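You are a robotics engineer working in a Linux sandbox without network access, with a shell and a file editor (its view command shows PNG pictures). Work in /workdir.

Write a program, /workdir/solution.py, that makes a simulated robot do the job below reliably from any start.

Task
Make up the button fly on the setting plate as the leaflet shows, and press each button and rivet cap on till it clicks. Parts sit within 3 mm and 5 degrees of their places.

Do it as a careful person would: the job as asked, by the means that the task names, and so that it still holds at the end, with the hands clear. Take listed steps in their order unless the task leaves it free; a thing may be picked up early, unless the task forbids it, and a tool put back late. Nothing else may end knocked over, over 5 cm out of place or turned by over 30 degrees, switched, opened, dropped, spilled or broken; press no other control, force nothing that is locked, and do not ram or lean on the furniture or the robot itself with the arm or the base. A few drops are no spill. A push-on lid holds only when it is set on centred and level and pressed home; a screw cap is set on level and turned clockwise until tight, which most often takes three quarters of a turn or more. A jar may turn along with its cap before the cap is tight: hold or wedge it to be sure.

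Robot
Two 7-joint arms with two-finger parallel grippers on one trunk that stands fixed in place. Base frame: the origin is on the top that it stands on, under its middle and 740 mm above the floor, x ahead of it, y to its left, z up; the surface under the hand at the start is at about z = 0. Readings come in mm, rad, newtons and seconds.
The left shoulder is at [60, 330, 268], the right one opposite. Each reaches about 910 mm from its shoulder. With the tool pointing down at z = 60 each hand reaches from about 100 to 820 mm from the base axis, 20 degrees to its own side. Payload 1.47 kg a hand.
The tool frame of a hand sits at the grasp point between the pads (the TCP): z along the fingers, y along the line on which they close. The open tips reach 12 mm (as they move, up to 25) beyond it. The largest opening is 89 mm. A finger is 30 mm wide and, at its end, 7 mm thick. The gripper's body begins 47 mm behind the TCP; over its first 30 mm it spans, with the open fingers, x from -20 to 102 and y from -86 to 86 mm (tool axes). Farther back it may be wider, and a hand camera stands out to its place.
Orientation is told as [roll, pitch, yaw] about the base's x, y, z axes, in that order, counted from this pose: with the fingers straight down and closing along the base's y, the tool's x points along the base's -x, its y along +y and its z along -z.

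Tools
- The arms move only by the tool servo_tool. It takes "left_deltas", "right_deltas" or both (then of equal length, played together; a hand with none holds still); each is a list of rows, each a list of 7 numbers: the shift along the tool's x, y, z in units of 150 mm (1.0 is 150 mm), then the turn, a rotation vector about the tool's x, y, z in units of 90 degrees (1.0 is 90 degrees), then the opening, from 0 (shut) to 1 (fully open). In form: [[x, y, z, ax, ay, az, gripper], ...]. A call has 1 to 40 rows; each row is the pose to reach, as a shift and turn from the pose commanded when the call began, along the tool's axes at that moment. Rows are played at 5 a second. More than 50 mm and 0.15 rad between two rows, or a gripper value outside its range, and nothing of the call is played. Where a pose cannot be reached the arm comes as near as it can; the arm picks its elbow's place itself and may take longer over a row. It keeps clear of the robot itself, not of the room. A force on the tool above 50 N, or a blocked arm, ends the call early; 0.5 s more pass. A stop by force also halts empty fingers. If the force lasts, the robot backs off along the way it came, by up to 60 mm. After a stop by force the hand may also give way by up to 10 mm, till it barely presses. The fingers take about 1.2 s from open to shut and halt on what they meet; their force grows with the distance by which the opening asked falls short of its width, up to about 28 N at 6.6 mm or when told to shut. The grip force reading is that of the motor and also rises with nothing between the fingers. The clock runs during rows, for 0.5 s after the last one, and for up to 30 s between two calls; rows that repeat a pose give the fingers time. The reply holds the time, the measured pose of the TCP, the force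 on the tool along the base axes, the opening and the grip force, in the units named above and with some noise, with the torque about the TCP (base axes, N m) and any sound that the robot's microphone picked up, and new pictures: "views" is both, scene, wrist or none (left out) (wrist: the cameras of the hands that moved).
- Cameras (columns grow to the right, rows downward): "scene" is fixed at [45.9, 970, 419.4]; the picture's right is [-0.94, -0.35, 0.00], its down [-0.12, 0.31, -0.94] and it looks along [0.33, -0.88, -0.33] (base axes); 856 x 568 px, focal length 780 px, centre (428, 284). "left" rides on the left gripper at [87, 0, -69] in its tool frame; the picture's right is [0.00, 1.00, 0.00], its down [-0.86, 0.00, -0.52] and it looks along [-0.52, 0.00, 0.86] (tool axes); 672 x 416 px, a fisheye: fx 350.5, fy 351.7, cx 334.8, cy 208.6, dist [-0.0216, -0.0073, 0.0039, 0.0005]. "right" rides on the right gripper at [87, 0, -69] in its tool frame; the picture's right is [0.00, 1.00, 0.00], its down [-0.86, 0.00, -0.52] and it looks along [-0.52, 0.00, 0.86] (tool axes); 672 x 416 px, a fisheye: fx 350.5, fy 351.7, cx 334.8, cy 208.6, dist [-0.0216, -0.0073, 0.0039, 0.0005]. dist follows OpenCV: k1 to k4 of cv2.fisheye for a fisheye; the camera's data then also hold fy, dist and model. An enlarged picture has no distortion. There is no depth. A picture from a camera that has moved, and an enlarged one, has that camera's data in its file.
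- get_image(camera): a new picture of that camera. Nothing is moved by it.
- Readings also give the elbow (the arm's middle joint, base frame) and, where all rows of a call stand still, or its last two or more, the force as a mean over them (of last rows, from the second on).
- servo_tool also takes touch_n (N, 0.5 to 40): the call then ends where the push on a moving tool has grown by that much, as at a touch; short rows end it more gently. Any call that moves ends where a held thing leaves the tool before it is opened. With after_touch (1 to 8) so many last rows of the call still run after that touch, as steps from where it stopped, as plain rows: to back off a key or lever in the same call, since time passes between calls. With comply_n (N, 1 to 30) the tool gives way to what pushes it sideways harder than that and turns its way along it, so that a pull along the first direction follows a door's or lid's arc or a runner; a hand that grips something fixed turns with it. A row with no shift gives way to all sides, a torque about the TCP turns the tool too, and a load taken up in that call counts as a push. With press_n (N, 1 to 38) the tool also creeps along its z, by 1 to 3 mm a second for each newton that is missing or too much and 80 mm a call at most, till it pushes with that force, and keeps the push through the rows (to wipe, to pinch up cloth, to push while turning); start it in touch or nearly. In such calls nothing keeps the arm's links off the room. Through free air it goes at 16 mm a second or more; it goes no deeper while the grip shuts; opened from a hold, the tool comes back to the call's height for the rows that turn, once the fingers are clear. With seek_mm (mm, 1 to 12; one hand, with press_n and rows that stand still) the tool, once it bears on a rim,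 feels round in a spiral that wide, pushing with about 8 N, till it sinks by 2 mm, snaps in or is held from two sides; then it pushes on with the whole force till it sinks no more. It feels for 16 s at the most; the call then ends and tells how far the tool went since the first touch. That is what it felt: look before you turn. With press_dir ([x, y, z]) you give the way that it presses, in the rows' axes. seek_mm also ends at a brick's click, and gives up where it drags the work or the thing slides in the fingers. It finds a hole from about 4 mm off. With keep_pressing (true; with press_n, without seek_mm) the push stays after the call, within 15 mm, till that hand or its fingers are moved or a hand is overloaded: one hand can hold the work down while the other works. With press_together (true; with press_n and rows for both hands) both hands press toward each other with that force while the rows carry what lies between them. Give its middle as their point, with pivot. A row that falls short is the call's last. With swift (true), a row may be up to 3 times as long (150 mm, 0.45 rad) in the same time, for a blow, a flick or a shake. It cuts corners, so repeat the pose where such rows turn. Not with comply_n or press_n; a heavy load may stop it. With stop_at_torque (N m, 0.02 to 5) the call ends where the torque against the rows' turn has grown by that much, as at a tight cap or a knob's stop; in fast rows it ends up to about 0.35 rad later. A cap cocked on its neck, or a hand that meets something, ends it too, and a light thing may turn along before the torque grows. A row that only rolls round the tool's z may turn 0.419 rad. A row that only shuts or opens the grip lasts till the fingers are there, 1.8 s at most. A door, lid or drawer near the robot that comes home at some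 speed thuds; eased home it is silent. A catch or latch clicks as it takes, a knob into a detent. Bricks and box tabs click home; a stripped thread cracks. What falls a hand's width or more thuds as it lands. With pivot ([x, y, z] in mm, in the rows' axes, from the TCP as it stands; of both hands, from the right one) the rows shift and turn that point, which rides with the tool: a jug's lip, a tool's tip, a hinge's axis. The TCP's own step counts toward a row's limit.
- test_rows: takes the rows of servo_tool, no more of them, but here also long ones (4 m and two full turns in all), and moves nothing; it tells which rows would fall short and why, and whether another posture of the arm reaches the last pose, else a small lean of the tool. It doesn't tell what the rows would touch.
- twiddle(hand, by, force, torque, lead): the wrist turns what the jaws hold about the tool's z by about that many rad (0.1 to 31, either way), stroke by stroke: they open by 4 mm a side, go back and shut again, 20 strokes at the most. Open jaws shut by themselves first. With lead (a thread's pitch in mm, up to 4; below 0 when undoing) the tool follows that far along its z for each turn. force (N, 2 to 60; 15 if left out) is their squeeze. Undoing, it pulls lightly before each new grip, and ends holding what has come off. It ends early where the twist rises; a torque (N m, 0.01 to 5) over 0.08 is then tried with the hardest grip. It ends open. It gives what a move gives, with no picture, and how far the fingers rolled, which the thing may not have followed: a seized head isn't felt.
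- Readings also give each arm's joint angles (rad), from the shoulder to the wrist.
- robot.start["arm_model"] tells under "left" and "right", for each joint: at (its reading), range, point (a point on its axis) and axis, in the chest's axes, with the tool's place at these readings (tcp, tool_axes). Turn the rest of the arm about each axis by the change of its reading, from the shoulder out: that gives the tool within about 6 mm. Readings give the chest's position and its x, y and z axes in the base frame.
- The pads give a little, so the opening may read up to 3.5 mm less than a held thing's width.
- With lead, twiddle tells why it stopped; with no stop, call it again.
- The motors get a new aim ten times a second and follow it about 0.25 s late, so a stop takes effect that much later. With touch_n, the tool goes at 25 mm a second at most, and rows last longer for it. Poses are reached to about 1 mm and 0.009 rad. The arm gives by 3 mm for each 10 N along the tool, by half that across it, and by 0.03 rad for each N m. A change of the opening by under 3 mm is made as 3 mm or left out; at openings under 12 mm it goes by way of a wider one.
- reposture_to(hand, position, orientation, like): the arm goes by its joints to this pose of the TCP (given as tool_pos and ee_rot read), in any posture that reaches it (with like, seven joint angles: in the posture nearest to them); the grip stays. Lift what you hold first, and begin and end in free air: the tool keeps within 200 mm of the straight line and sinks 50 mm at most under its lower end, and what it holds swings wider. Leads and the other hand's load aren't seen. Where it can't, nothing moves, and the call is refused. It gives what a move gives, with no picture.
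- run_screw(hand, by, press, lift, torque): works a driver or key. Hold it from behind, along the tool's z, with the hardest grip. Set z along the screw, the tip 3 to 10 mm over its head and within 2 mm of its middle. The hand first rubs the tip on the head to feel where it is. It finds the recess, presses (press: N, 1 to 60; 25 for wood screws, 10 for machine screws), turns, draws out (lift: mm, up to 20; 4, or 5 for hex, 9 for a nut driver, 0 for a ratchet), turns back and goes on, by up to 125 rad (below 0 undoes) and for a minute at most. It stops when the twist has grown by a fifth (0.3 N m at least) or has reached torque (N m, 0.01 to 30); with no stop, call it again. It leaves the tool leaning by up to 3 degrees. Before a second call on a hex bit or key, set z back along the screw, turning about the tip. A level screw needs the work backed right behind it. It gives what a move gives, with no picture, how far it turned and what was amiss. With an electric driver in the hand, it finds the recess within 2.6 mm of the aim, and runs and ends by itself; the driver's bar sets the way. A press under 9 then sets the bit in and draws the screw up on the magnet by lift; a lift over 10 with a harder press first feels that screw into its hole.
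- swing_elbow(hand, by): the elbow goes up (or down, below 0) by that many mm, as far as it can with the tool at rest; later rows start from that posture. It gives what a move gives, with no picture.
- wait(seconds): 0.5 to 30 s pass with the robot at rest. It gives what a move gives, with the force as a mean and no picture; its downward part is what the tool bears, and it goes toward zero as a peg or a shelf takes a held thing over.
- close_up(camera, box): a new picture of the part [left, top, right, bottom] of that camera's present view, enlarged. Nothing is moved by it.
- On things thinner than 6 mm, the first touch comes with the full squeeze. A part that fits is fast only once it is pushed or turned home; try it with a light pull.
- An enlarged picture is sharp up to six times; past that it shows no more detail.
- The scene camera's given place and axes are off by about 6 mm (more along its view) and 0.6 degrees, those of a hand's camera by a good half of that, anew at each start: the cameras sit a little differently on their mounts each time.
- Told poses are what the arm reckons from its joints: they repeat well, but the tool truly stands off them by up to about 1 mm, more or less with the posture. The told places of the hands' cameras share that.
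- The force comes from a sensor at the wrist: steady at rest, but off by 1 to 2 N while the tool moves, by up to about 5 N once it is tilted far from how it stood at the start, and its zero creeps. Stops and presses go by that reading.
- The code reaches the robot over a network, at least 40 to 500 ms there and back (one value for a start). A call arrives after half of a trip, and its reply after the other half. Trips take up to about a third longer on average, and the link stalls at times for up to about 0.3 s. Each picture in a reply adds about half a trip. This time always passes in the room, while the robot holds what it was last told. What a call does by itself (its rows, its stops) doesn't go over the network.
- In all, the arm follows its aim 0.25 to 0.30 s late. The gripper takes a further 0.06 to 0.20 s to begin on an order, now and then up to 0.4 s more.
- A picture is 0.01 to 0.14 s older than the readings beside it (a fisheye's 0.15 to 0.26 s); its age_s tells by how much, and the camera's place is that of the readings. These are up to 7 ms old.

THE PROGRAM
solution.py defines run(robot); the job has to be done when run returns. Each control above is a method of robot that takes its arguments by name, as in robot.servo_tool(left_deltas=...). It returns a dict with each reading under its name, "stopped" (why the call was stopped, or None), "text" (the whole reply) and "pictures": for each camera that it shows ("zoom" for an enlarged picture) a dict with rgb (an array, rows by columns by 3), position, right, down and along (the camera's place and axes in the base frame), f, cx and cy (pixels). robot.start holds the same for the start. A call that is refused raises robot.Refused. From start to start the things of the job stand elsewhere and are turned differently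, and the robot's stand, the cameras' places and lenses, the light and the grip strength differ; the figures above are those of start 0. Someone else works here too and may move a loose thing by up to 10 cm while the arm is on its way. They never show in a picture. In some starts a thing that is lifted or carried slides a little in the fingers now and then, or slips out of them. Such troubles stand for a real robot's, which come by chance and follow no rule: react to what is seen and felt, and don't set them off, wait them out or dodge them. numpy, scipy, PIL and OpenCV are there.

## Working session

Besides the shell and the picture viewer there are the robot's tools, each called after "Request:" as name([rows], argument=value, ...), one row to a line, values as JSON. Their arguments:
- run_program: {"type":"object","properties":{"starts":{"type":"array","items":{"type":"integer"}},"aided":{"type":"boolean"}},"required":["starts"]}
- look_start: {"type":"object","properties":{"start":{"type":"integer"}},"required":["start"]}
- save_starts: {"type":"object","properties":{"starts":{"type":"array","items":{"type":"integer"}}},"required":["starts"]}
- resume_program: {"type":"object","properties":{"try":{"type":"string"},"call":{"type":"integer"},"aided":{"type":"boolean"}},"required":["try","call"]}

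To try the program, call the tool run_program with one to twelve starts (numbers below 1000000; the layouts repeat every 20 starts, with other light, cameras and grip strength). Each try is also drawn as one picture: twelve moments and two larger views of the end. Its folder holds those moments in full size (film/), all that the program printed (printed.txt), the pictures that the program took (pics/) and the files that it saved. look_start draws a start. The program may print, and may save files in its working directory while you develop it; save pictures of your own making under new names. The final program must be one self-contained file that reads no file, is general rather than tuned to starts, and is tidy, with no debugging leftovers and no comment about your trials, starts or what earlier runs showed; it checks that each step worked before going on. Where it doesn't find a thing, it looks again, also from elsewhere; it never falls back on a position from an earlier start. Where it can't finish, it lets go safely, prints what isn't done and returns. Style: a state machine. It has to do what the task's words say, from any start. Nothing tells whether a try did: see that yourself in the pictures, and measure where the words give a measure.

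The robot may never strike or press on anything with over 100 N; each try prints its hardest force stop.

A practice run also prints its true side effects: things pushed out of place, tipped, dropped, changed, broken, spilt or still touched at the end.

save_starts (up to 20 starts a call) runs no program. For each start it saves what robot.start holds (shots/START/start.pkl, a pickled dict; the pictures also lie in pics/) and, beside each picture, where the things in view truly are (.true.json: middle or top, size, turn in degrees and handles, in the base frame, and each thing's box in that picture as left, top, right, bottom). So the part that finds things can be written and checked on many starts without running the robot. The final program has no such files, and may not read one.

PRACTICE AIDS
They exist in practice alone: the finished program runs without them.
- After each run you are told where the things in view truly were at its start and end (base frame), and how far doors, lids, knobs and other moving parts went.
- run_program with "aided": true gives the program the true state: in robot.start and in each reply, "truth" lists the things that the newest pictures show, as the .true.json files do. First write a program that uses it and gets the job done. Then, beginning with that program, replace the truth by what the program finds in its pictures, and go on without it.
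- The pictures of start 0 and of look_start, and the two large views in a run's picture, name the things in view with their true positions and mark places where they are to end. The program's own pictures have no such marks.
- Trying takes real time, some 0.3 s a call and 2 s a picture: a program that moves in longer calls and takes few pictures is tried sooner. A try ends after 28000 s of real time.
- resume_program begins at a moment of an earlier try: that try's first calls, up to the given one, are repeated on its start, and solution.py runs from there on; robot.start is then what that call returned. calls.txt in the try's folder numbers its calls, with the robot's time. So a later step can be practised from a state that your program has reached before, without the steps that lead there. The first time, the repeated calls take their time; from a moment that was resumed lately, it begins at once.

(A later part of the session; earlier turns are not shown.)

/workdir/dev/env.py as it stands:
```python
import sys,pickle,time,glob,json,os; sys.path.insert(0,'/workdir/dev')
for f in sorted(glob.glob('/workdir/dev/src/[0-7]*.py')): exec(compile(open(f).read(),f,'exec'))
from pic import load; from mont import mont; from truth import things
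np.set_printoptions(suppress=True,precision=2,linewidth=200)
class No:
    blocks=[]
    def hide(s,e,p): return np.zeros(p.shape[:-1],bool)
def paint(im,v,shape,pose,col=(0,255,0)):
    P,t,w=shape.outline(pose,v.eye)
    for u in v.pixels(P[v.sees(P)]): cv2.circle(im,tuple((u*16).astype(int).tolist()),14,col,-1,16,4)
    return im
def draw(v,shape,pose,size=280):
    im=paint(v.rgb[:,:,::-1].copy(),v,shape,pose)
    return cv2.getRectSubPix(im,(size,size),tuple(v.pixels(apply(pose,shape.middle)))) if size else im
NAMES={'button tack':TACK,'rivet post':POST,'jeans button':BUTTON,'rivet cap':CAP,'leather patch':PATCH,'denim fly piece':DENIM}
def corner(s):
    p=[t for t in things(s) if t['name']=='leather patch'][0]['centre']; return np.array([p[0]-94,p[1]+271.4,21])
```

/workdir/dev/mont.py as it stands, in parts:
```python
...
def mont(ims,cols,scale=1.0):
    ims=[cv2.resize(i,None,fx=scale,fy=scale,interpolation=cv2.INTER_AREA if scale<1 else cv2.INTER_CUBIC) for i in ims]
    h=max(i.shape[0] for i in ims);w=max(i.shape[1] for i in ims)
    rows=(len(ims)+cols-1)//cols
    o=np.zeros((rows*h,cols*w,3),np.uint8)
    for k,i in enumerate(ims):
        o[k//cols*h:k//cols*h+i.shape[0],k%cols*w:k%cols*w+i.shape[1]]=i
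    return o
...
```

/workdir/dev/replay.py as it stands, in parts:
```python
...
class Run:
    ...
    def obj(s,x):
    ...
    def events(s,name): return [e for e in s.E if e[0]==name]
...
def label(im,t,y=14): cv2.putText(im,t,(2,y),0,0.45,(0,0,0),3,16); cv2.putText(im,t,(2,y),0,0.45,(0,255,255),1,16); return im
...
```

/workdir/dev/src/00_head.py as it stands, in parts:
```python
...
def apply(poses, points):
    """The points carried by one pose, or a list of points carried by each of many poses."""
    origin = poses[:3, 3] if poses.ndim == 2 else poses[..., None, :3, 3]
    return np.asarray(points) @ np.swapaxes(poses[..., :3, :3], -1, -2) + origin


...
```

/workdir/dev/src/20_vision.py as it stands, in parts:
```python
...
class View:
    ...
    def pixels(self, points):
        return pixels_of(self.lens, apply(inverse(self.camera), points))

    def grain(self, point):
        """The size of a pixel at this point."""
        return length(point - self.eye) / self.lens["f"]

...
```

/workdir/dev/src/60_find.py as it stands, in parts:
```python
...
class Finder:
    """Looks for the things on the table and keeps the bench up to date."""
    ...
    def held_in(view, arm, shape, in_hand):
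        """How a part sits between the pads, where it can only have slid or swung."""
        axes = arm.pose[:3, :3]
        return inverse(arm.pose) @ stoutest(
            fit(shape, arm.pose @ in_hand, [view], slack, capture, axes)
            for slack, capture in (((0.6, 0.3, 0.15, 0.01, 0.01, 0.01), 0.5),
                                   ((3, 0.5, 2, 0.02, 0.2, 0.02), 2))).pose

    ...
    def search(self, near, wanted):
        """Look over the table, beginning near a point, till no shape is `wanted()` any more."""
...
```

```bash
cd /workdir/runs; grep -nE "refit|_best_grip|SETBACK|STUDY|APPROACH" 010_start29/log.txt | sed 's/  */ /g' | sed -n '28,75p' | cut -c1-220; grep -nE "identify \[\[5[12][0-9]\.[0-9]* +2[012]" 010_start29/log.txt | sed 's/  */ /g' | head -20 | cut -c1-200
```

```text
306: 393.5 _best_grip [[tack[ 280.77 -264.42 6. ]/0]] -> grip(left tack[ 280.77 -264.42 6. ]/0 direct=True w=3 cost=0.5 lean=0 inhand=[ 9. -0. 28.45] z[ 0. -0. -1.]) (0.3s)
386: 488.6 refit [rivet cap[479.28 -83.07 30.13]/86 v111 0.62] -> False (16.5s)
391: 500.5 refit [rivet post[516.49 211.9 17.45]/6 v112 0.62] -> False (17.3s)
397: 516.2 refit [rivet cap[479.67 -84.16 30.39]/99 v113 0.62] -> False (8.6s)
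403: 528.0 refit [rivet post[523.67 202.19 34.56]/7 v114 0.62] -> True (6.8s)
451: 584.0 refit [rivet post[ 450.53 -123.22 29.5 ]/86 v130 0.62] -> False (3.5s)
456: 590.6 refit [rivet post[481.59 -81.98 29.46]/86 v131 0.62] -> False (5.3s)
461: 598.4 refit [rivet post[ 450.66 -119.88 28.11]/99 v132 0.62] -> False (4.4s)
466: 605.0 refit [rivet post[455.81 -64.72 27.19]/115 v133 0.62] -> True (2.6s)
468: 605.0 _best_grip [[tack[ 468.86 -197.1 15. ]/0 tack[458.76 89.28 15. ]/0]] -> grip(left tack[458.76 89.28 15. ]/0 direct=True w=3 cost=0.6 lean=0 inhand=[ 9. 0. 28.45] z[ 0. 0. -1.]) (0.6s)
469: 605.0 APPROACH real 1030
473: 612.9 refit [tack[458.76 89.28 15. ]/0 v134] -> True (0.3s)
474: 612.9 _best_grip [[tack[459.64 88.68 15. ]/0]] -> grip(left tack[459.64 88.68 15. ]/0 direct=True w=3 cost=0.1 lean=0 inhand=[ 9. 0. 28.45] z[ 0. -0. -1.]) (0.2s)
511: 656.1 _best_grip [[tack[ 468.86 -197.1 15. ]/0 tack[445.59 129.36 15. ]/0]] -> grip(left tack[445.59 129.36 15. ]/0 direct=True w=3 cost=0.3 lean=0 inhand=[ 9. -0. 28.45] z[ 0. 0. -1.]) (0.3s)
512: 656.1 APPROACH real 1111
516: 661.2 refit [tack[445.59 129.36 15. ]/0 v141] -> True (0.3s)
517: 661.2 _best_grip [[tack[446.39 130.73 15. ]/0]] -> grip(left tack[446.39 130.73 15. ]/0 direct=True w=3 cost=0.1 lean=0 inhand=[ 9. -0. 28.45] z[ 0. -0. -1.]) (0.3s)
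554: 703.6 _best_grip [[tack[ 468.86 -197.1 15. ]/0 tack[445.19 128.49 15. ]/0]] -> grip(left tack[445.19 128.49 15. ]/0 direct=True w=3 cost=0.3 lean=0 inhand=[ 9. 0. 28.45] z[ 0. 0. -1.]) (0.3s)
555: 703.6 APPROACH real 1190
559: 710.6 refit [tack[445.19 128.49 15. ]/0 v148] -> True (1.1s)
560: 710.6 _best_grip [[tack[446.24 128.35 15. ]/0]] -> grip(left tack[446.24 128.35 15. ]/0 direct=True w=3 cost=0.1 lean=0 inhand=[ 9. 0. 28.45] z[ 0. -0. -1.]) (0.4s)
597: 752.3 _best_grip [[tack[ 468.86 -197.1 15. ]/0 tack[465.9 69.24 15. ]/0]] -> grip(left tack[465.9 69.24 15. ]/0 direct=True w=3 cost=0.3 lean=0 inhand=[ 9. 0. 28.45] z[ 0. 0. -1.]) (0.7s)
598: 752.3 APPROACH real 1274
602: 758.0 refit [tack[465.9 69.24 15. ]/0 v155] -> True (0.3s)
603: 758.0 _best_grip [[tack[467.29 68.45 15. ]/0]] -> grip(left tack[467.29 68.45 15. ]/0 direct=True w=3 cost=0.2 lean=0 inhand=[ 9. 0. 28.45] z[ 0. -0. -1.]) (0.2s)
625: 781.0 _best_grip [[tack[ 468.86 -197.1 15. ]/0]] -> grip(right tack[ 468.86 -197.1 15. ]/0 direct=True w=3 cost=5.1 lean=0 inhand=[ 9. -0. 28.45] z[ 0. 0. -1.]) (0.2s)
626: 781.0 APPROACH real 1312
631: 790.7 refit [tack[ 468.86 -197.1 15. ]/0 v158] -> True (0.9s)
632: 790.7 _best_grip [[tack[ 468.94 -196.63 15. ]/0]] -> grip(right tack[ 468.94 -196.63 15. ]/0 direct=True w=3 cost=0.3 lean=0 inhand=[ 9. 0. 28.45] z[ 0. -0. -1.]) (0.3s)
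654: 813.8 _best_grip [[rivet post[471.86 -0.08 16. ]/0 rivet post[453. -56.95 27.37]/116]] -> grip(right rivet post[471.86 -0.08 16. ]/0 direct=True w=3 cost=0.3 lean=0 inhand=[ 9. 0. 28.45] z[ 0. 0. -1.]) (0.3s)
655: 813.8 APPROACH real 1353
659: 820.3 refit [rivet post[471.86 -0.08 16. ]/0 v161] -> True (1.8s)
660: 820.3 _best_grip [[rivet post[472.24 0.28 16. ]/0]] -> grip(right rivet post[472.24 0.28 16. ]/0 direct=True w=3 cost=0.2 lean=0 inhand=[ 9. 0. 28.45] z[ 0. -0. -1.]) (0.2s)
682: 845.6 _best_grip [[rivet post[453. -56.95 27.37]/116]] -> grip(right rivet post[453. -56.95 27.37]/116 direct=False w=10 cost=41.7 lean=1 inhand=[-12.18 0. 21.97] z[0.906 0. 0.423]) (1.0s)
683: 845.6 STUDY real 1399
687: 851.6 refit [rivet post[453. -56.95 27.37]/116 v164 0.42] -> False (1.7s)
688: 851.6 SETBACK study the rivet post is no longer where it was
813: 997.3 refit [rivet post[518.73 218.88 25.5 ]/0 v214 0.62] -> False (3.3s)
818:1003.9 refit [rivet post[517.64 225.31 22.97]/6 v215 0.62] -> False (10.3s)
823:1017.1 refit [rivet post[ 458.93 -121.03 32.1 ]/55 v216 0.62] -> False (1.9s)
828:1025.1 refit [rivet post[ 479.13 -107.69 11.94]/106 v217 0.62] -> False (5.3s)
835:1040.2 SETBACK search no rivet post is to be found
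880:1082.5 _best_grip [[rivet post[514.93 211.42 15.48]/6]] -> None (2.2s)
881:1082.5 STUDY real 1738
886:1092.9 refit [rivet post[514.93 211.42 15.48]/6 v234 0.42] -> False (11.9s)
887:1092.9 SETBACK study the rivet post is no longer where it was
968:1186.5 refit [rivet post[528.1 223.69 37. ]/0 v265 0.62] -> False (5.4s)
972:1195.8 refit [rivet post[482.15 -68.75 28.12]/99 v266 0.62] -> False (5.5s)
345: 441.4 identify [[524.19 200.89 33. ] [v96] copper] -> rivet post[523.67 202.19 34.56]/7 s=0.54 e=4 (3.0s)
360: 452.5 identify [[514.97 210.12 17. ] [v102] copper] -> rivet post[516.49 211.9 17.45]/6 s=0.64 e=16 (4.1s)
390: 500.5 identify [[516.49 211.9 17.45] [v102 v112] copper [-0.09 -0.04 1. ]] -> rivet post[515.62 209.53 18.92]/5 s=0.33 e=-10 (17.3s)
401: 528.0 identify [[523.67 202.19 34.56] [v96 v114] copper [-0.06 -0.1 0.99]] -> rivet post[520.2 201.05 13.38]/96 s=0.43 e=-4 (3.0s)
402: 528.0 identify [[520.2 201.05 13.38] [v114] copper] -> rivet cap[516.42 200.6 26.07]/112 s=0.62 e=12 (3.7s)
784: 959.6 identify [[518.54 218.47 23. ] [v198] copper] -> rivet post[518.73 218.88 25.5 ]/0 s=0.66 e=9 (1.8s)
804: 984.2 identify [[516.7 225.5 21. ] [v210] copper] -> rivet post[517.64 225.31 22.97]/6 s=0.65 e=17 (3.8s)
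812: 997.3 identify [[518.73 218.88 25.5 ] [v198 v214] copper [-0. -0. 1.]] -> rivet post[516.83 219.11 26. ]/0 s=0.23 e=-20 (3.3s)
816:1003.9 identify [[517.64 225.31 22.97] [v210 v215] copper [-0.08 0.07 0.99]] -> rivet post[519.18 222.53 16.02]/1 s=0.37 e=1 (3.2s)
817:1003.9 identify [[519.18 222.53 16.02] [v215] copper] -> rivet post[522.99 214.87 12.43]/122 s=0.56 e=8 (7.1s)
877:1082.5 identify [[513.39 209.4 13. ] [v233] copper] -> rivet post[514.93 211.42 15.48]/6 s=0.69 e=17 (1.2s)
884:1092.9 identify [[514.93 211.42 15.48] [v233 v234] copper [-0.1 -0.04 0.99]] -> rivet post[523.28 206.44 21.39]/33 s=0.46 e=-1 (4.0s)
885:1092.9 identify [[523.28 206.44 21.39] [v234] copper] -> rivet post[523.49 205.42 22.09]/37 s=0.50 e=5 (7.8s)
921:1137.2 identify [[528.23 225.4 36. ] [v246] copper] -> rivet post[528.1 223.69 37. ]/0 s=0.58 e=11 (2.2s)
967:1186.5 identify [[528.1 223.69 37. ] [v246 v265] copper [-0. 0. 1.]] -> rivet post[527.87 223.22 37. ]/0 s=0.39 e=-5 (5.4s)
1074:1324.8 identify [[513.48 206.8 15. ] [v301] copper] -> rivet post[515.15 210.03 16.44]/5 s=0.70 e=17 (1.5s)
1081:1334.6 identify [[515.15 210.03 16.44] [v301 v302] copper [-0.08 -0.04 1. ]] -> rivet post[514.4 210.28 16.43]/5 s=0.36 e=-8 (5.0s)
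1114:1368.8 identify [[524.64 215.47 34. ] [v313] copper] -> rivet post[523.84 215.54 35. ]/0 s=0.63 e=8 (2.4s)
1156:1416.2 identify [[523.84 215.54 35. ] [v313 v328] copper [-0. 0. 1.]] -> rivet post[528.54 226.25 7. ]/0 s=0.40 e=0 (2.5s)
1157:1416.2 identify [[528.54 226.25 7. ] [v328] copper] -> rivet post[521.02 219.11 7. ]/0 s=0.40 e=0 (1.7s)
```

```bash
cd /workdir/runs; n=$(grep -n "SETBACK lower" 010_start22/log.txt | head -1 | cut -d: -f1); sed -n "$((n-52)),$((n+1))p" 010_start22/log.txt | sed 's/  */ /g; s/stopped in//; s/(... *hand).*//' | cut -c1-210
```

```text
 130.9 #93 wait left [121.62 -67.23 216.14] rot [-0.002, 0.312, 2.1] F [0.9, 0.2, -0.1] w 0.0 
 130.9 _new_spots [v46 .] -> [[139.68 -57.38 5. ] [195.44 79.17 14. ] [228.09 132.65 26. ] [228.05 141.16 26. ] [228.41 64.57 26. ] [ 158.5 -168.14 5. ]] (1.1s)
 130.9 identify [[139.68 -57.38 5. ] [v47] brass] -> button[137.41 -57.38 5.3 ]/180 s=0.85 e=44 (2.2s)
 130.9 _scan [left .] -> [v46 []] (5.8s)
 135.3 #96 repost left [466.92 385.87 216.14] rot [0.0, 0.313, -1.567] F [0.2, 0.9, -0.2] w 0.0 q [ 0.01 -0.18 0.01 2.29 -0.36 1.06 1.77] dq 0.01
 136.4 #97 wait left [466.92 385.37 216.14] rot [0.0, 0.314, -1.569] F [0.2, 1.0, -0.2] w 0.0 
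 136.4 identify_flat [denim [367.86 400.35 10. ] v49] -> denim[349.92 373.28 26.99]/0 s=0.77 e=232 (0.8s)
 136.4 _new_spots [v48 .] -> [[513.25 316.09 5. ] [223.55 499.83 5. ] [348.56 251.03 14. ] [270.33 499.03 5. ] [303.9 499.19 5. ] [337.05 263.94 19. ] [418.82 498.71 5. ] [368.99 498.48 5. ]] (0.5s)
 136.4 _scan [left .] -> [v48 []] (3.9s)
 136.4 CHOOSE real 273
 136.4 _best_grip [[tack[194.8 -5.9 15. ]/0 tack[ 326. -148.48 15. ]/0 tack[206.9 -40.8 15. ]/0 tack[ 224.51 -190.48 6. ]/0 tack[ 192.14 -190.96 6. ]/0]] -> grip(left tack[ 326. -148.48 15. ]/0 direct=True w=3 
 136.4 APPROACH real 275
 141.2 #100 repost left [ 328.42 -156.63 75.54] rot [0.002, 0.004, -1.391] F [0.4, 0.6, -0.2] w 0.0 q [ 1.07 0.47 -0. 1.87 -0. 0.81 2.82] dq 0.00
 143.5 #101 servo_ left [ 326.92 -157.63 75.44] rot [0.002, 0.002, -1.391] F [0.6, 0.7, -0.5] w 14.1 
 143.5 identify [[ 326. -148.48 15. ] [v29 v50] steel [-0. -0. 1.]] -> tack[ 325.38 -147.98 15. ]/0 s=0.84 e=32 (2.6s)
 143.5 refit [tack[ 326. -148.48 15. ]/0 v50] -> True (2.6s)
 143.5 _best_grip [[tack[ 325.38 -147.98 15. ]/0]] -> grip(left tack[ 325.38 -147.98 15. ]/0 direct=True w=3 cost=1.3 lean=0 inhand=[ 9. 0. 28.45] z[ 0. -0. -1.]) (0.7s)
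 143.5 PICK real 285
 143.5 aim [ 326.98 -156.83 37.45] [0.0, 0.0, -1.392]
 147.8 #103 servo_ left [ 327.42 -156.83 37.24] rot [0.002, 0.002, -1.391] F [0.4, 0.6, -0.1] w 14.1 
 149.3 #104 servo_ left [ 327.32 -156.73 37.14] rot [0.002, 0.002, -1.391] F [0.6, 0.6, 0.0] w 2.7 
 151.2 #105 servo_ left [ 327.02 -156.83 78.54] rot [0.002, 0.002, -1.391] F [0.5, 0.5, -0.8] w 2.7 
 151.2 CARRY real 292
 153.2 #106 repost left [320.82 224.37 77.44] rot [-0.001, 0.002, -0.686] F [0.6, 0.6, -0.3] w 2.7 q [ 0.35 -0.36 0.04 2.89 0.02 0.61 2.82] dq 0.04
 153.2 ALIGN real 295
 154.7 #107 servo_ left [321.12 224.37 66.84] rot [-0.002, 0.002, -0.688] F [0.6, 0.8, -0.4] w 2.7 
 154.7 held_in [v51 left tack [ 8.96 0. 28.14] z[ 0. -0. -1.]] -> [ 7.84 -0.23 28.08] z[ 0.133 0.002 -0.991] (0.1s)
 154.7 recess_in [v51 seat] -> [314.68 229.67 19. ] z[0. 0. 1.] (1.8s)
 154.7 LOWER real 299
 154.7 aim [320.88 224.87 44.58] [-0.0, 0.0, -0.688]
 159.4 #109 servo_ left [320.92 225.17 49.14] rot [-0.002, 0.002, -0.688] F [0.7, 0.6, -0.3] w 2.7  row 14 (left hand): the force on the tool changed by as much as was asked; the commanded pose now l
 159.4 ALIGN real 305
 161.1 #110 servo_ left [320.52 224.47 67.44] rot [-0.002, 0.002, -0.688] F [0.6, 0.7, -0.6] w 2.7 
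 161.1 held_in [v52 left tack [ 7.84 -0.23 28.14] z[ 0. -0. -1.]] -> [ 7.62 -0.29 28.45] z[ 0.125 0.001 -0.992] (0.0s)
 161.1 recess_in [v52 seat] -> [314.73 229.44 19. ] z[0. 0. 1.] (2.3s)
 161.1 LOWER real 310
 161.1 aim [320.8 224.83 44.95] [-0.0, -0.0, -0.688]
 165.8 #112 servo_ left [320.72 224.57 49.34] rot [0.002, -0.007, -0.688] F [0.5, 0.6, 0.5] w 2.7  row 14 (left hand): the force on the tool changed by as much as was asked; the commanded pose now l
 165.8 ALIGN real 316
 167.4 #113 servo_ left [321.02 224.47 67.54] rot [-0.002, 0.0, -0.687] F [0.7, 0.8, -0.7] w 2.7 
 167.4 held_in [v53 left tack [ 7.62 -0.29 28.34] z[ 0. -0. -1.]] -> [ 7.41 -0.29 28.77] z[ 0.116 0.003 -0.993] (0.2s)
 167.4 recess_in [v53 seat] -> [314.83 229.55 19. ] z[ 0. -0. 1.] (4.3s)
 167.4 LOWER real 323
 167.4 aim [320.27 225.46 45.27] [-0.0, 0.0, -0.688]
 172.5 #115 servo_ left [320.02 225.77 49.34] rot [-0.002, 0.0, -0.687] F [0.6, 0.8, -0.2] w 2.7  row 15 (left hand): the force on the tool changed by as much as was asked; the commanded pose now l
 172.5 ALIGN real 329
 174.1 #116 servo_ left [321.42 224.47 66.94] rot [0.007, 0.004, -0.688] F [0.6, 0.4, -0.5] w 2.7 
 174.1 held_in [v54 left tack [ 7.41 -0.29 28.34] z[ 0. -0. -1.]] -> [ 7.35 -0.3 28.82] z[ 0.114 0.002 -0.993] (0.1s)
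 174.1 recess_in [v54 seat] -> [314.78 229.64 19. ] z[0. 0. 1.] (3.4s)
 174.1 LOWER real 336
 174.1 aim [321.12 224.83 45.32] [-0.0, 0.0, -0.687]
 179.3 #118 servo_ left [321.42 224.17 48.84] rot [0.007, 0.004, -0.688] F [0.8, 0.5, -0.2] w 2.7  row 17 (left hand): the force on the tool changed by as much as was asked; the commanded pose now l
 179.3 SETBACK lower the tack stops 1.0 mm above its seat
 179.3 RECOVER real 343
```

```bash
cd /workdir/dev; cat > t_low.py <<'EOF'
import re,sys,glob,numpy as np
f=lambda s:np.array([float(x) for x in re.findall(r'-?\d+\.?\d*',s)])
for d in sorted(glob.glob('/workdir/runs/%s_start*'%sys.argv[1])):
    L=open(d+'/log.txt').read().split('\n'); st=''; out=[]
    for i,l in enumerate(L):
        m=re.match(r'\s*[\d.]+ ([A-Z_]+) real',l)
        if m:
            st=m[1]
            if st=='CARRY': out.append('|')
        if ' held_in ' in l:
            a,b=l.split('->'); v=re.search(r'\[v(\d+) (\w)\w+ ([a-z ]+) \[',a); A=f(a.split('[',2)[2]); B=f(b)
            h=(v,A,B)
        if st=='LOWER' and ' aim ' in l:
            a=f(l.split('aim')[1]); p=f(L[i+1].split('[')[1]); v,A,B=h
            if v[3] in('tack','rivet post') or len(sys.argv)>2: out.append('v%s%s%s dx%.1f t%.0f g%.1f'%(v[1],v[2].upper(),v[3][-4],B[0]-A[0],np.degrees(B[3]),p[2]-a[2]-2.5))
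    print(d[-7:],' '.join(out))
EOF
python t_low.py 010
```

```text
start22 | v51Lt dx-1.1 t8 g2.1 v52Lt dx-0.2 t7 g1.9 v53Lt dx-0.2 t7 g1.6 v54Lt dx-0.1 t7 g1.0 | | v62Lt dx-0.7 t1 g-0.4 | v65Lt dx-0.4 t2 g0.4 | v68Lt dx-0.7 t1 g-0.4 | v71Lt dx-0.4 t0 g-0.1 | v74Lt dx-0.3 t0 g-0.5 | v77Rp dx-0.4 t0 g-0.1 | | v90Rp dx-0.3 t0 g-0.1 | | | | | | | | | |
start25 | v50Lt dx-1.1 t1 g0.8 v51Lt dx-0.0 t0 g-0.5 | v54Lt dx-0.6 t1 g-0.4 | v57Lt dx-0.3 t0 g0.1 | v60Lt dx-0.6 t0 g0.0
start26 | | | | | v75Lt dx-0.9 t6 g1.6 v76Lt dx0.6 t-2 g-0.3 | | v84Lt dx-0.9 t0 g1.4 | | v95Lt dx-0.4 t0 g0.0 | | | | v116Lt dx-0.7 t1 g-0.7 | | | | | | | v169Lt dx-0.8 t2 g1.2 v170Lt dx0.2 t-0 g0.8 v171Lt dx-0.0 t-0 g0.8 v172Lt dx-0.0 t-0 g1.0 | v180Lt dx-0.7 t0 g-0.2 | | v218Lt dx-0.5 t0 g-0.1 | v221Rp dx-0.5 t3 g1.5 v222Rp dx-0.0 t3 g-0.5 | v258Rp dx-0.6 t3 g-0.2 | | | | | | | | | | |
start27 | v71Lt dx-0.9 t0 g-0.4 | v74Lt dx-0.7 t0 g1.3 v75Lt dx0.7 t-1 g0.0 | v78Lt dx-0.1 t0 g-0.5 | v81Lt dx-0.4 t0 g-0.1 | v92Lt dx-0.2 t0 g1.0 v93Lt dx-1.1 t2 g2.1 v94Lt dx-0.2 t1 g1.8 v95Lt dx-0.0 t2 g1.1 | v103Lt dx-0.3 t0 g-0.2 | v106Rp dx-0.0 t0 g0.2 | v109Rp dx-0.8 t3 g1.0 v110Rp dx0.2 t0 g1.2 v111Rp dx0.0 t0 g1.0 v112Rp dx-0.1 t0 g-0.9 | | | | | | | | |
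start28 | | v108Rt dx-0.4 t0 g0.2 | | v116Lt dx-0.2 t0 g0.1 | v119Lt dx-0.5 t0 g-0.1 | v122Lt dx-0.2 t0 g0.0
start29 | v80Lt dx0.0 t0 g0.1 | v83Lt dx-0.1 t0 g-0.0 | v86Lt dx-0.4 t0 g-0.5 | | | | | v156Lt dx-0.5 t0 g0.0 | v159Rt dx0.0 t0 g0.4 | v162Rp dx-0.3 t2 g-0.5
start30 | | | | v69Rt dx-0.6 t0 g0.1 | v72Rt dx-0.4 t-0 g0.2 | v75Rt dx-0.6 t0 g0.0 | v78Lt dx-0.2 t0 g-0.1 | | v90Lt dx-0.4 t0 g-0.2 | v93Lp dx-0.3 t2 g1.4 v94Lp dx0.0 t2 g0.7 v95Lp dx-0.2 t1 g0.9 v96Lp dx-0.1 t1 g-1.2 | v99Lp dx-0.5 t3 g0.4 | | | | | | | | | |
start31 | | | | | | | | | | | | v92Lt dx0.2 t-0 g-0.2 | | | v105Lt dx-0.5 t4 g-0.4 | v108Lt dx-0.1 t-0 g0.0 | | | v125Lt dx-1.0 t8 g0.4 | v128Lt dx-0.2 t0 g-0.5 | | | | | v168Lp dx-0.7 t6 g1.5 v169Lp dx0.4 t-3 g-0.9 | | | v192Lp dx-0.5 t5 g1.2 v193Lp dx-0.1 t0 g0.8 v194Lp dx-0.4 t-1 g0.7 | v241Rp dx-0.6 t5 g2.9 v242Rp dx-0.3 t-0 g0.7 v243Rp dx-0.0 t-0 g2.0 v244Rp dx-0.0 t-0 g0.7 | v254Rp dx-0.5 t-3 g-0.1 | | | | | | | | | | | | |
start33 | | | v76Lt dx-0.3 t0 g1.2 v77Lt dx-1.0 t8 g0.3 | v80Lt dx-0.3 t0 g0.2 | v83Lt dx-0.8 t1 g-0.6 | v86Rt dx-0.8 t0 g0.9 | v94Rt dx-0.4 t2 g1.0 v95Rt dx0.1 t0 g-0.5 | v135Lt dx-0.1 t0 g-0.1 | v138Lp dx-0.5 t3 g-0.4 | v141Rp dx-0.3 t0 g-0.1 | | | | | | | | |
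start34 | v50Lt dx-0.1 t1 g-0.4 | v53Lt dx-0.5 t1 g-0.3 | v56Lt dx-0.6 t1 g-0.7 | v59Lt dx-0.0 t0 g-0.0 | v62Lt dx-0.2 t0 g1.3 v63Lt dx-0.9 t9 g2.9 v64Lt dx-0.8 t7 g1.6 v65Lt dx-0.1 t7 g1.4 | v73Lt dx-0.1 t0 g-0.2 | v76Lp dx-0.6 t3 g-0.4 | v102Rp dx-1.0 t3 g0.9 v103Rp dx0.2 t-0 g1.0 v104Rp dx-0.1 t-2 g0.7 | | | | | | | | |
start35 | | v87Lt dx-0.6 t0 g0.0 | v90Lt dx-0.4 t0 g0.0 | v93Lt dx-0.8 t3 g0.9 v94Lt dx0.2 t-0 g1.1 v95Lt dx-0.6 t6 g1.5 v96Lt dx0.1 t-0 g1.1 | v102Lt dx-0.8 t2 g-0.4 | v105Lt dx-0.6 t2 g0.6 | v118Lt dx-0.3 t0 g1.6 v119Lt dx-0.6 t0 g1.9 v120Lt dx-0.1 t0 g2.2 v121Lt dx-0.2 t0 g1.4 | v129Lt dx-0.7 t0 g0.0 | v132Lp dx-0.7 t4 g1.4 v133Lp dx0.8 t-1 g2.4 v134Lp dx-0.3 t-1 g1.4 v135Lp dx0.4 t-0 g2.0 | v146Lp dx-0.8 t3 g0.9 v147Lp dx0.3 t-3 g1.5 v148Lp dx0.2 t-0 g1.7 v149Lp dx0.2 t-0 g1.6 | v160Lp dx-1.1 t3 g1.0 v161Lp dx0.3 t-2 g0.7 | v164Lp dx-0.9 t4 g1.6 v165Lp dx0.5 t-2 g-0.3 | | | | | | | | | | | | | | | | | |
start36 | v49Rt dx-0.2 t0 g-0.2 | v52Rt dx-0.2 t0 g0.0 | | v61Rt dx-0.1 t0 g-0.1 | v64Lt dx-0.2 t0 g0.1
```

```bash
cd /workdir/dev; grep -h " held_in " ../runs/010_start31/log.txt | head -14 | sed 's/  */ /g' | cut -c1-160;  grep -h " held_in " ../runs/010_start26/log.txt | head -6 | sed 's/  */ /g' | cut -c1-160; cat > t_h.py <<'EOF'
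# usage: t_h.py run:n,n ...  crops round the held part: expected (red) and fitted (green)
exec(open('/workdir/dev/replay.py').read())
out=[]
for a in sys.argv[1:]:
    d,ns=a.split(':'); R=Run(d)
    for n in map(int,ns.split(',')):
        e=[e for e in R.events('held_in') if e[1][0][1]==n][0]; v,arm,sh,ih=R.obj(e[1])
        res=Finder.held_in(v,arm,sh,ih) if os.environ.get('NEW') else e[3]
        c=apply(arm.pose@ih,sh.middle); half=int((sh.radius+7)/v.grain(c)); u=tuple(v.pixels(c))
        im=v.rgb[:,:,::-1].copy(); im=(255*(im/255.)**0.6).astype(np.uint8); raw=cv2.getRectSubPix(im,(2*half,)*2,u)
        paint(im,v,sh,arm.pose@ih,(0,0,255)); paint(im,v,sh,arm.pose@res)
        t=lambda i,s:label(cv2.resize(i,(400,400),interpolation=cv2.INTER_CUBIC),s)
        out+=[t(raw,'%s v%d'%(d,n)),t(cv2.getRectSubPix(im,(2*half,)*2,u),'%s t%.0f'%((res-ih)[:3,3].round(1),np.degrees(res[0,2])))]
cv2.imwrite('/workdir/dev/m1.png',mont(out,4))
EOF
python t_h.py 010_start22:51,62 010_start35:118,132 010_start34:63 010_start36:49
```

```text
 143.3 held_in [v48 left tack [ 8.93 0. 28.54] z[ 0. 0. -1.]] -> [ 7.87 0.07 28.22] z[ 0.178 0.001 -0.984] (0.1s)
 179.4 held_in [v52 left tack [ 9.07 0. 28.54] z[ 0. 0. -1.]] -> [ 7.69 0.63 28.22] z[ 0.038 -0.002 -0.999] (0.2s)
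 217.2 held_in [v56 left tack [ 9.05 -0. 28.74] z[ 0. 0. -1.]] -> [ 7.3 0.88 28.64] z[ 0.169 -0.001 -0.986] (0.1s)
 252.0 held_in [v60 left tack [ 9.07 0. 28.44] z[ 0. 0. -1.]] -> [ 8.08 0.4 28.66] z[ 0.171 -0.001 -0.985] (0.1s)
 289.6 held_in [v64 left tack [ 9.12 0. 28.64] z[ 0. 0. -1.]] -> [ 6.83 0.87 28.98] z[ 0.138 -0.001 -0.99 ] (0.1s)
 327.0 held_in [v68 left tack [ 8.62 0. 28.14] z[ 0. 0. -1.]] -> [ 6.96 0.64 28.3 ] z[ 0.156 -0.001 -0.988] (0.1s)
 364.1 held_in [v72 left tack [ 9.18 0. 28.14] z[ 0. 0. -1.]] -> [ 7.35 1.42 28.7 ] z[ 0.064 0.008 -0.998] (0.1s)
 402.1 held_in [v76 left tack [ 9.04 0. 29.14] z[ 0. 0. -1.]] -> [ 7.7 1.01 29.75] z[ 0.047 -0.002 -0.999] (0.1s)
 440.2 held_in [v80 left tack [ 9.59 0. 28.64] z[ 0. 0. -1.]] -> [ 8.5 0.85 29.19] z[ 0.064 -0. -0.998] (0.1s)
 478.7 held_in [v84 left tack [ 9.6 0. 28.34] z[ 0. 0. -1.]] -> [ 7.4 1.03 28.75] z[ 0.158 -0.001 -0.987] (0.1s)
 515.1 held_in [v88 left tack [ 9.14 0. 28.44] z[ 0. 0. -1.]] -> [ 7.02 0.92 28.64] z[ 0.169 0. -0.986] (0.2s)
 551.0 held_in [v92 left tack [ 8.64 0. 27.94] z[ 0. 0. -1.]] -> [ 8.89 0.12 27.95] z[-0.001 -0.001 -1. ] (0.1s)
 574.4 held_in [v95 left tack [ 9.04 -0. 28.24] z[ 0. 0. -1.]] -> [ 7.71 0.29 28.71] z[ 0.201 0.001 -0.98 ] (0.1s)
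 612.2 held_in [v100 left tack [ 8.9 -0. 28.24] z[ 0. 0. -1.]] -> [ 7.97 0.87 28.67] z[ 0.066 -0.001 -0.998] (0.0s)
 172.8 held_in [v59 left tack [ 8.82 -0. 28.64] z[ 0. -0. -1.]] -> [ 6.95 -1.36 28.77] z[ 0.046 -0.002 -0.999] (0.0s)
 208.0 held_in [v63 left tack [ 9.04 -0. 28.54] z[ 0. -0. -1.]] -> [ 7.4 -0.63 27.81] z[ 0.22 0.003 -0.975] (0.1s)
 242.7 held_in [v67 left tack [ 8.58 0. 28.84] z[ 0. -0. -1.]] -> [ 7.01 -0.51 29.7 ] z[ 0.09 0.004 -0.996] (0.0s)
 279.3 held_in [v71 left tack [ 9.2 0. 28.54] z[ 0. -0. -1.]] -> [ 7.3 -0.75 28.54] z[ 0.134 -0. -0.991] (0.1s)
 314.1 held_in [v75 left tack [ 9.26 0. 28.34] z[ 0. -0. -1.]] -> [ 8.39 -0.6 28.49] z[ 0.11 0.002 -0.994] (0.2s)
 320.6 held_in [v76 left tack [ 8.39 -0.6 28.14] z[ 0. -0. -1.]] -> [ 8.95 -1.39 28.67] z[-0.038 -0.003 -0.999] (0.0s)
```

View /workdir/dev/m1.png

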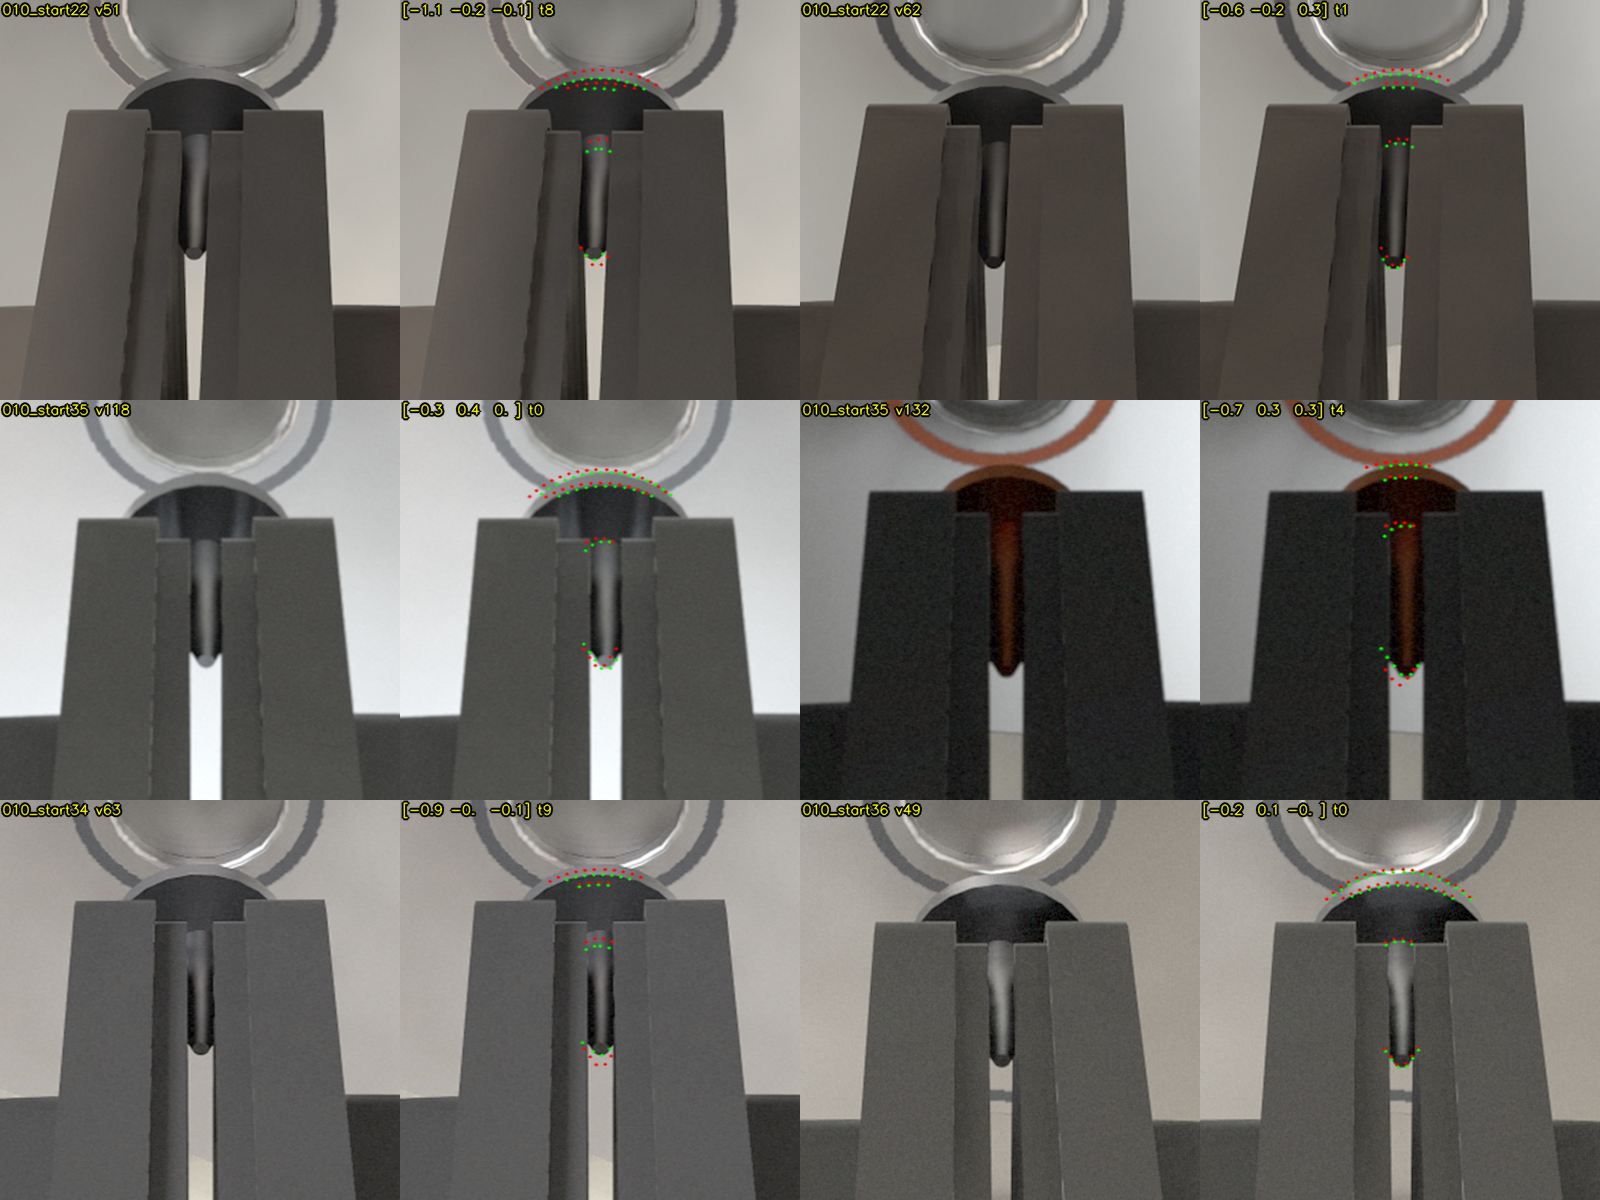

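```bash
cd /workdir/dev; python t_h.py 010_start31:56,92,241 010_start26:59,171 010_start27:94; grep -h " BA " ../runs/010*/log.txt | sed 's/  */ /g'
```

```text
 38.7 BA [ 2.21 1.05 -1.72 -0.74 -0.33 -0.74 -1.35 -5.4 -0.32] rms 0.115 max 0.38 n 108
 68.1 BA [-8.37 5.44 2.08 -0.05 0.28 -0.27 0.38 0.23 -1.54] rms 0.103 max 0.28 n 99
 35.4 BA [-4.69 -3.24 4.83 -0.55 -1.12 -0.09 -3.5 1.95 0.81] rms 0.223 max 0.86 n 99
 62.5 BA [ 0.88 2.39 0.45 -1.08 0.1 0.27 -0.26 0.26 0.69] rms 0.107 max 0.22 n 99
 36.5 BA [ 0.62 0.48 0.38 -0.35 0.04 0.23 2.21 -2.18 0.22] rms 0.064 max 0.16 n 108
 63.3 BA [ 1.7 -1.4 -4.19 -1.98 1.42 0.21 -0.17 0.37 -1.23] rms 0.208 max 0.70 n 96
 36.0 BA [-2.24 -1.65 5.82 -0.98 0.31 -1.05 1.39 -4.09 -1.09] rms 0.143 max 0.73 n 108
 63.7 BA [ 5.69 -1.14 -2.53 -0.64 1.4 -1.53 -0.38 0.13 0.05] rms 0.126 max 0.33 n 99
 38.4 BA [-0.19 0.48 -2.08 0.62 0.48 0.26 1.49 -0.39 0.24] rms 0.127 max 0.42 n 93
 68.8 BA [-4.92 -3.4 1.52 0.47 1.43 -1.11 -0.2 -0.06 0.19] rms 0.057 max 0.16 n 99
 45.4 BA [-3.3 -0.61 -1.07 -0.28 0.24 -0.12 -2. -0.42 -0.1 ] rms 0.103 max 0.22 n 99
 79.7 BA [-4.39 2.8 -0.75 -0.78 -1.22 -0.12 0.39 -0.47 -0.39] rms 0.049 max 0.15 n 102
 36.4 BA [-7.26 -0.35 0.27 0.38 1.69 -0.41 -2.99 0.16 0.65] rms 0.085 max 0.24 n 99
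 62.8 BA [-6.54 -5.92 1.42 0.12 0.75 -1.01 -0.55 1.17 0.25] rms 0.055 max 0.22 n 105
 35.6 BA [-0.99 -0.43 2.54 -0.03 0.51 0.42 0.26 -2.22 -1.33] rms 0.076 max 0.23 n 99
 64.0 BA [ 1.24 0.74 1.7 1.36 -0.49 0.28 0.92 0.06 0.9 ] rms 0.128 max 0.34 n 102
 44.1 BA [ 3.5 -1.32 3.46 1. 0.13 0.34 5.06 2.81 0.29] rms 0.164 max 0.30 n 99
 73.7 BA [-1.21 3.19 -2.43 0.34 0.39 0.46 -0.21 0.31 -0.06] rms 0.059 max 0.13 n 99
 38.5 BA [ 0.6 -1.21 0.01 -0.4 0.46 -0.82 2.7 -3.06 1.62] rms 0.107 max 0.24 n 108
 69.0 BA [ 4.23 0.22 -11.21 0.52 -0.27 1.03 0.46 -1.01 0.6 ] rms 0.198 max 0.88 n 99
 45.0 BA [-2.12 -2.36 -2.27 -0.63 0.8 -0.39 -0.62 -1.1 1.29] rms 0.098 max 0.28 n 99
 79.5 BA [-1.27 0.51 -3.29 0.62 -0.55 0.52 0.13 -0.04 -0.22] rms 0.118 max 0.28 n 102
 42.9 BA [-2.57 -2.85 -1.19 -1.32 0.86 0.44 0.27 -0.54 -0.45] rms 0.054 max 0.11 n 99
 76.3 BA [ 1.49 -3.92 0.25 -0.27 -0.47 0.31 -0.05 -0.17 0.64] rms 0.069 max 0.16 n 96
```

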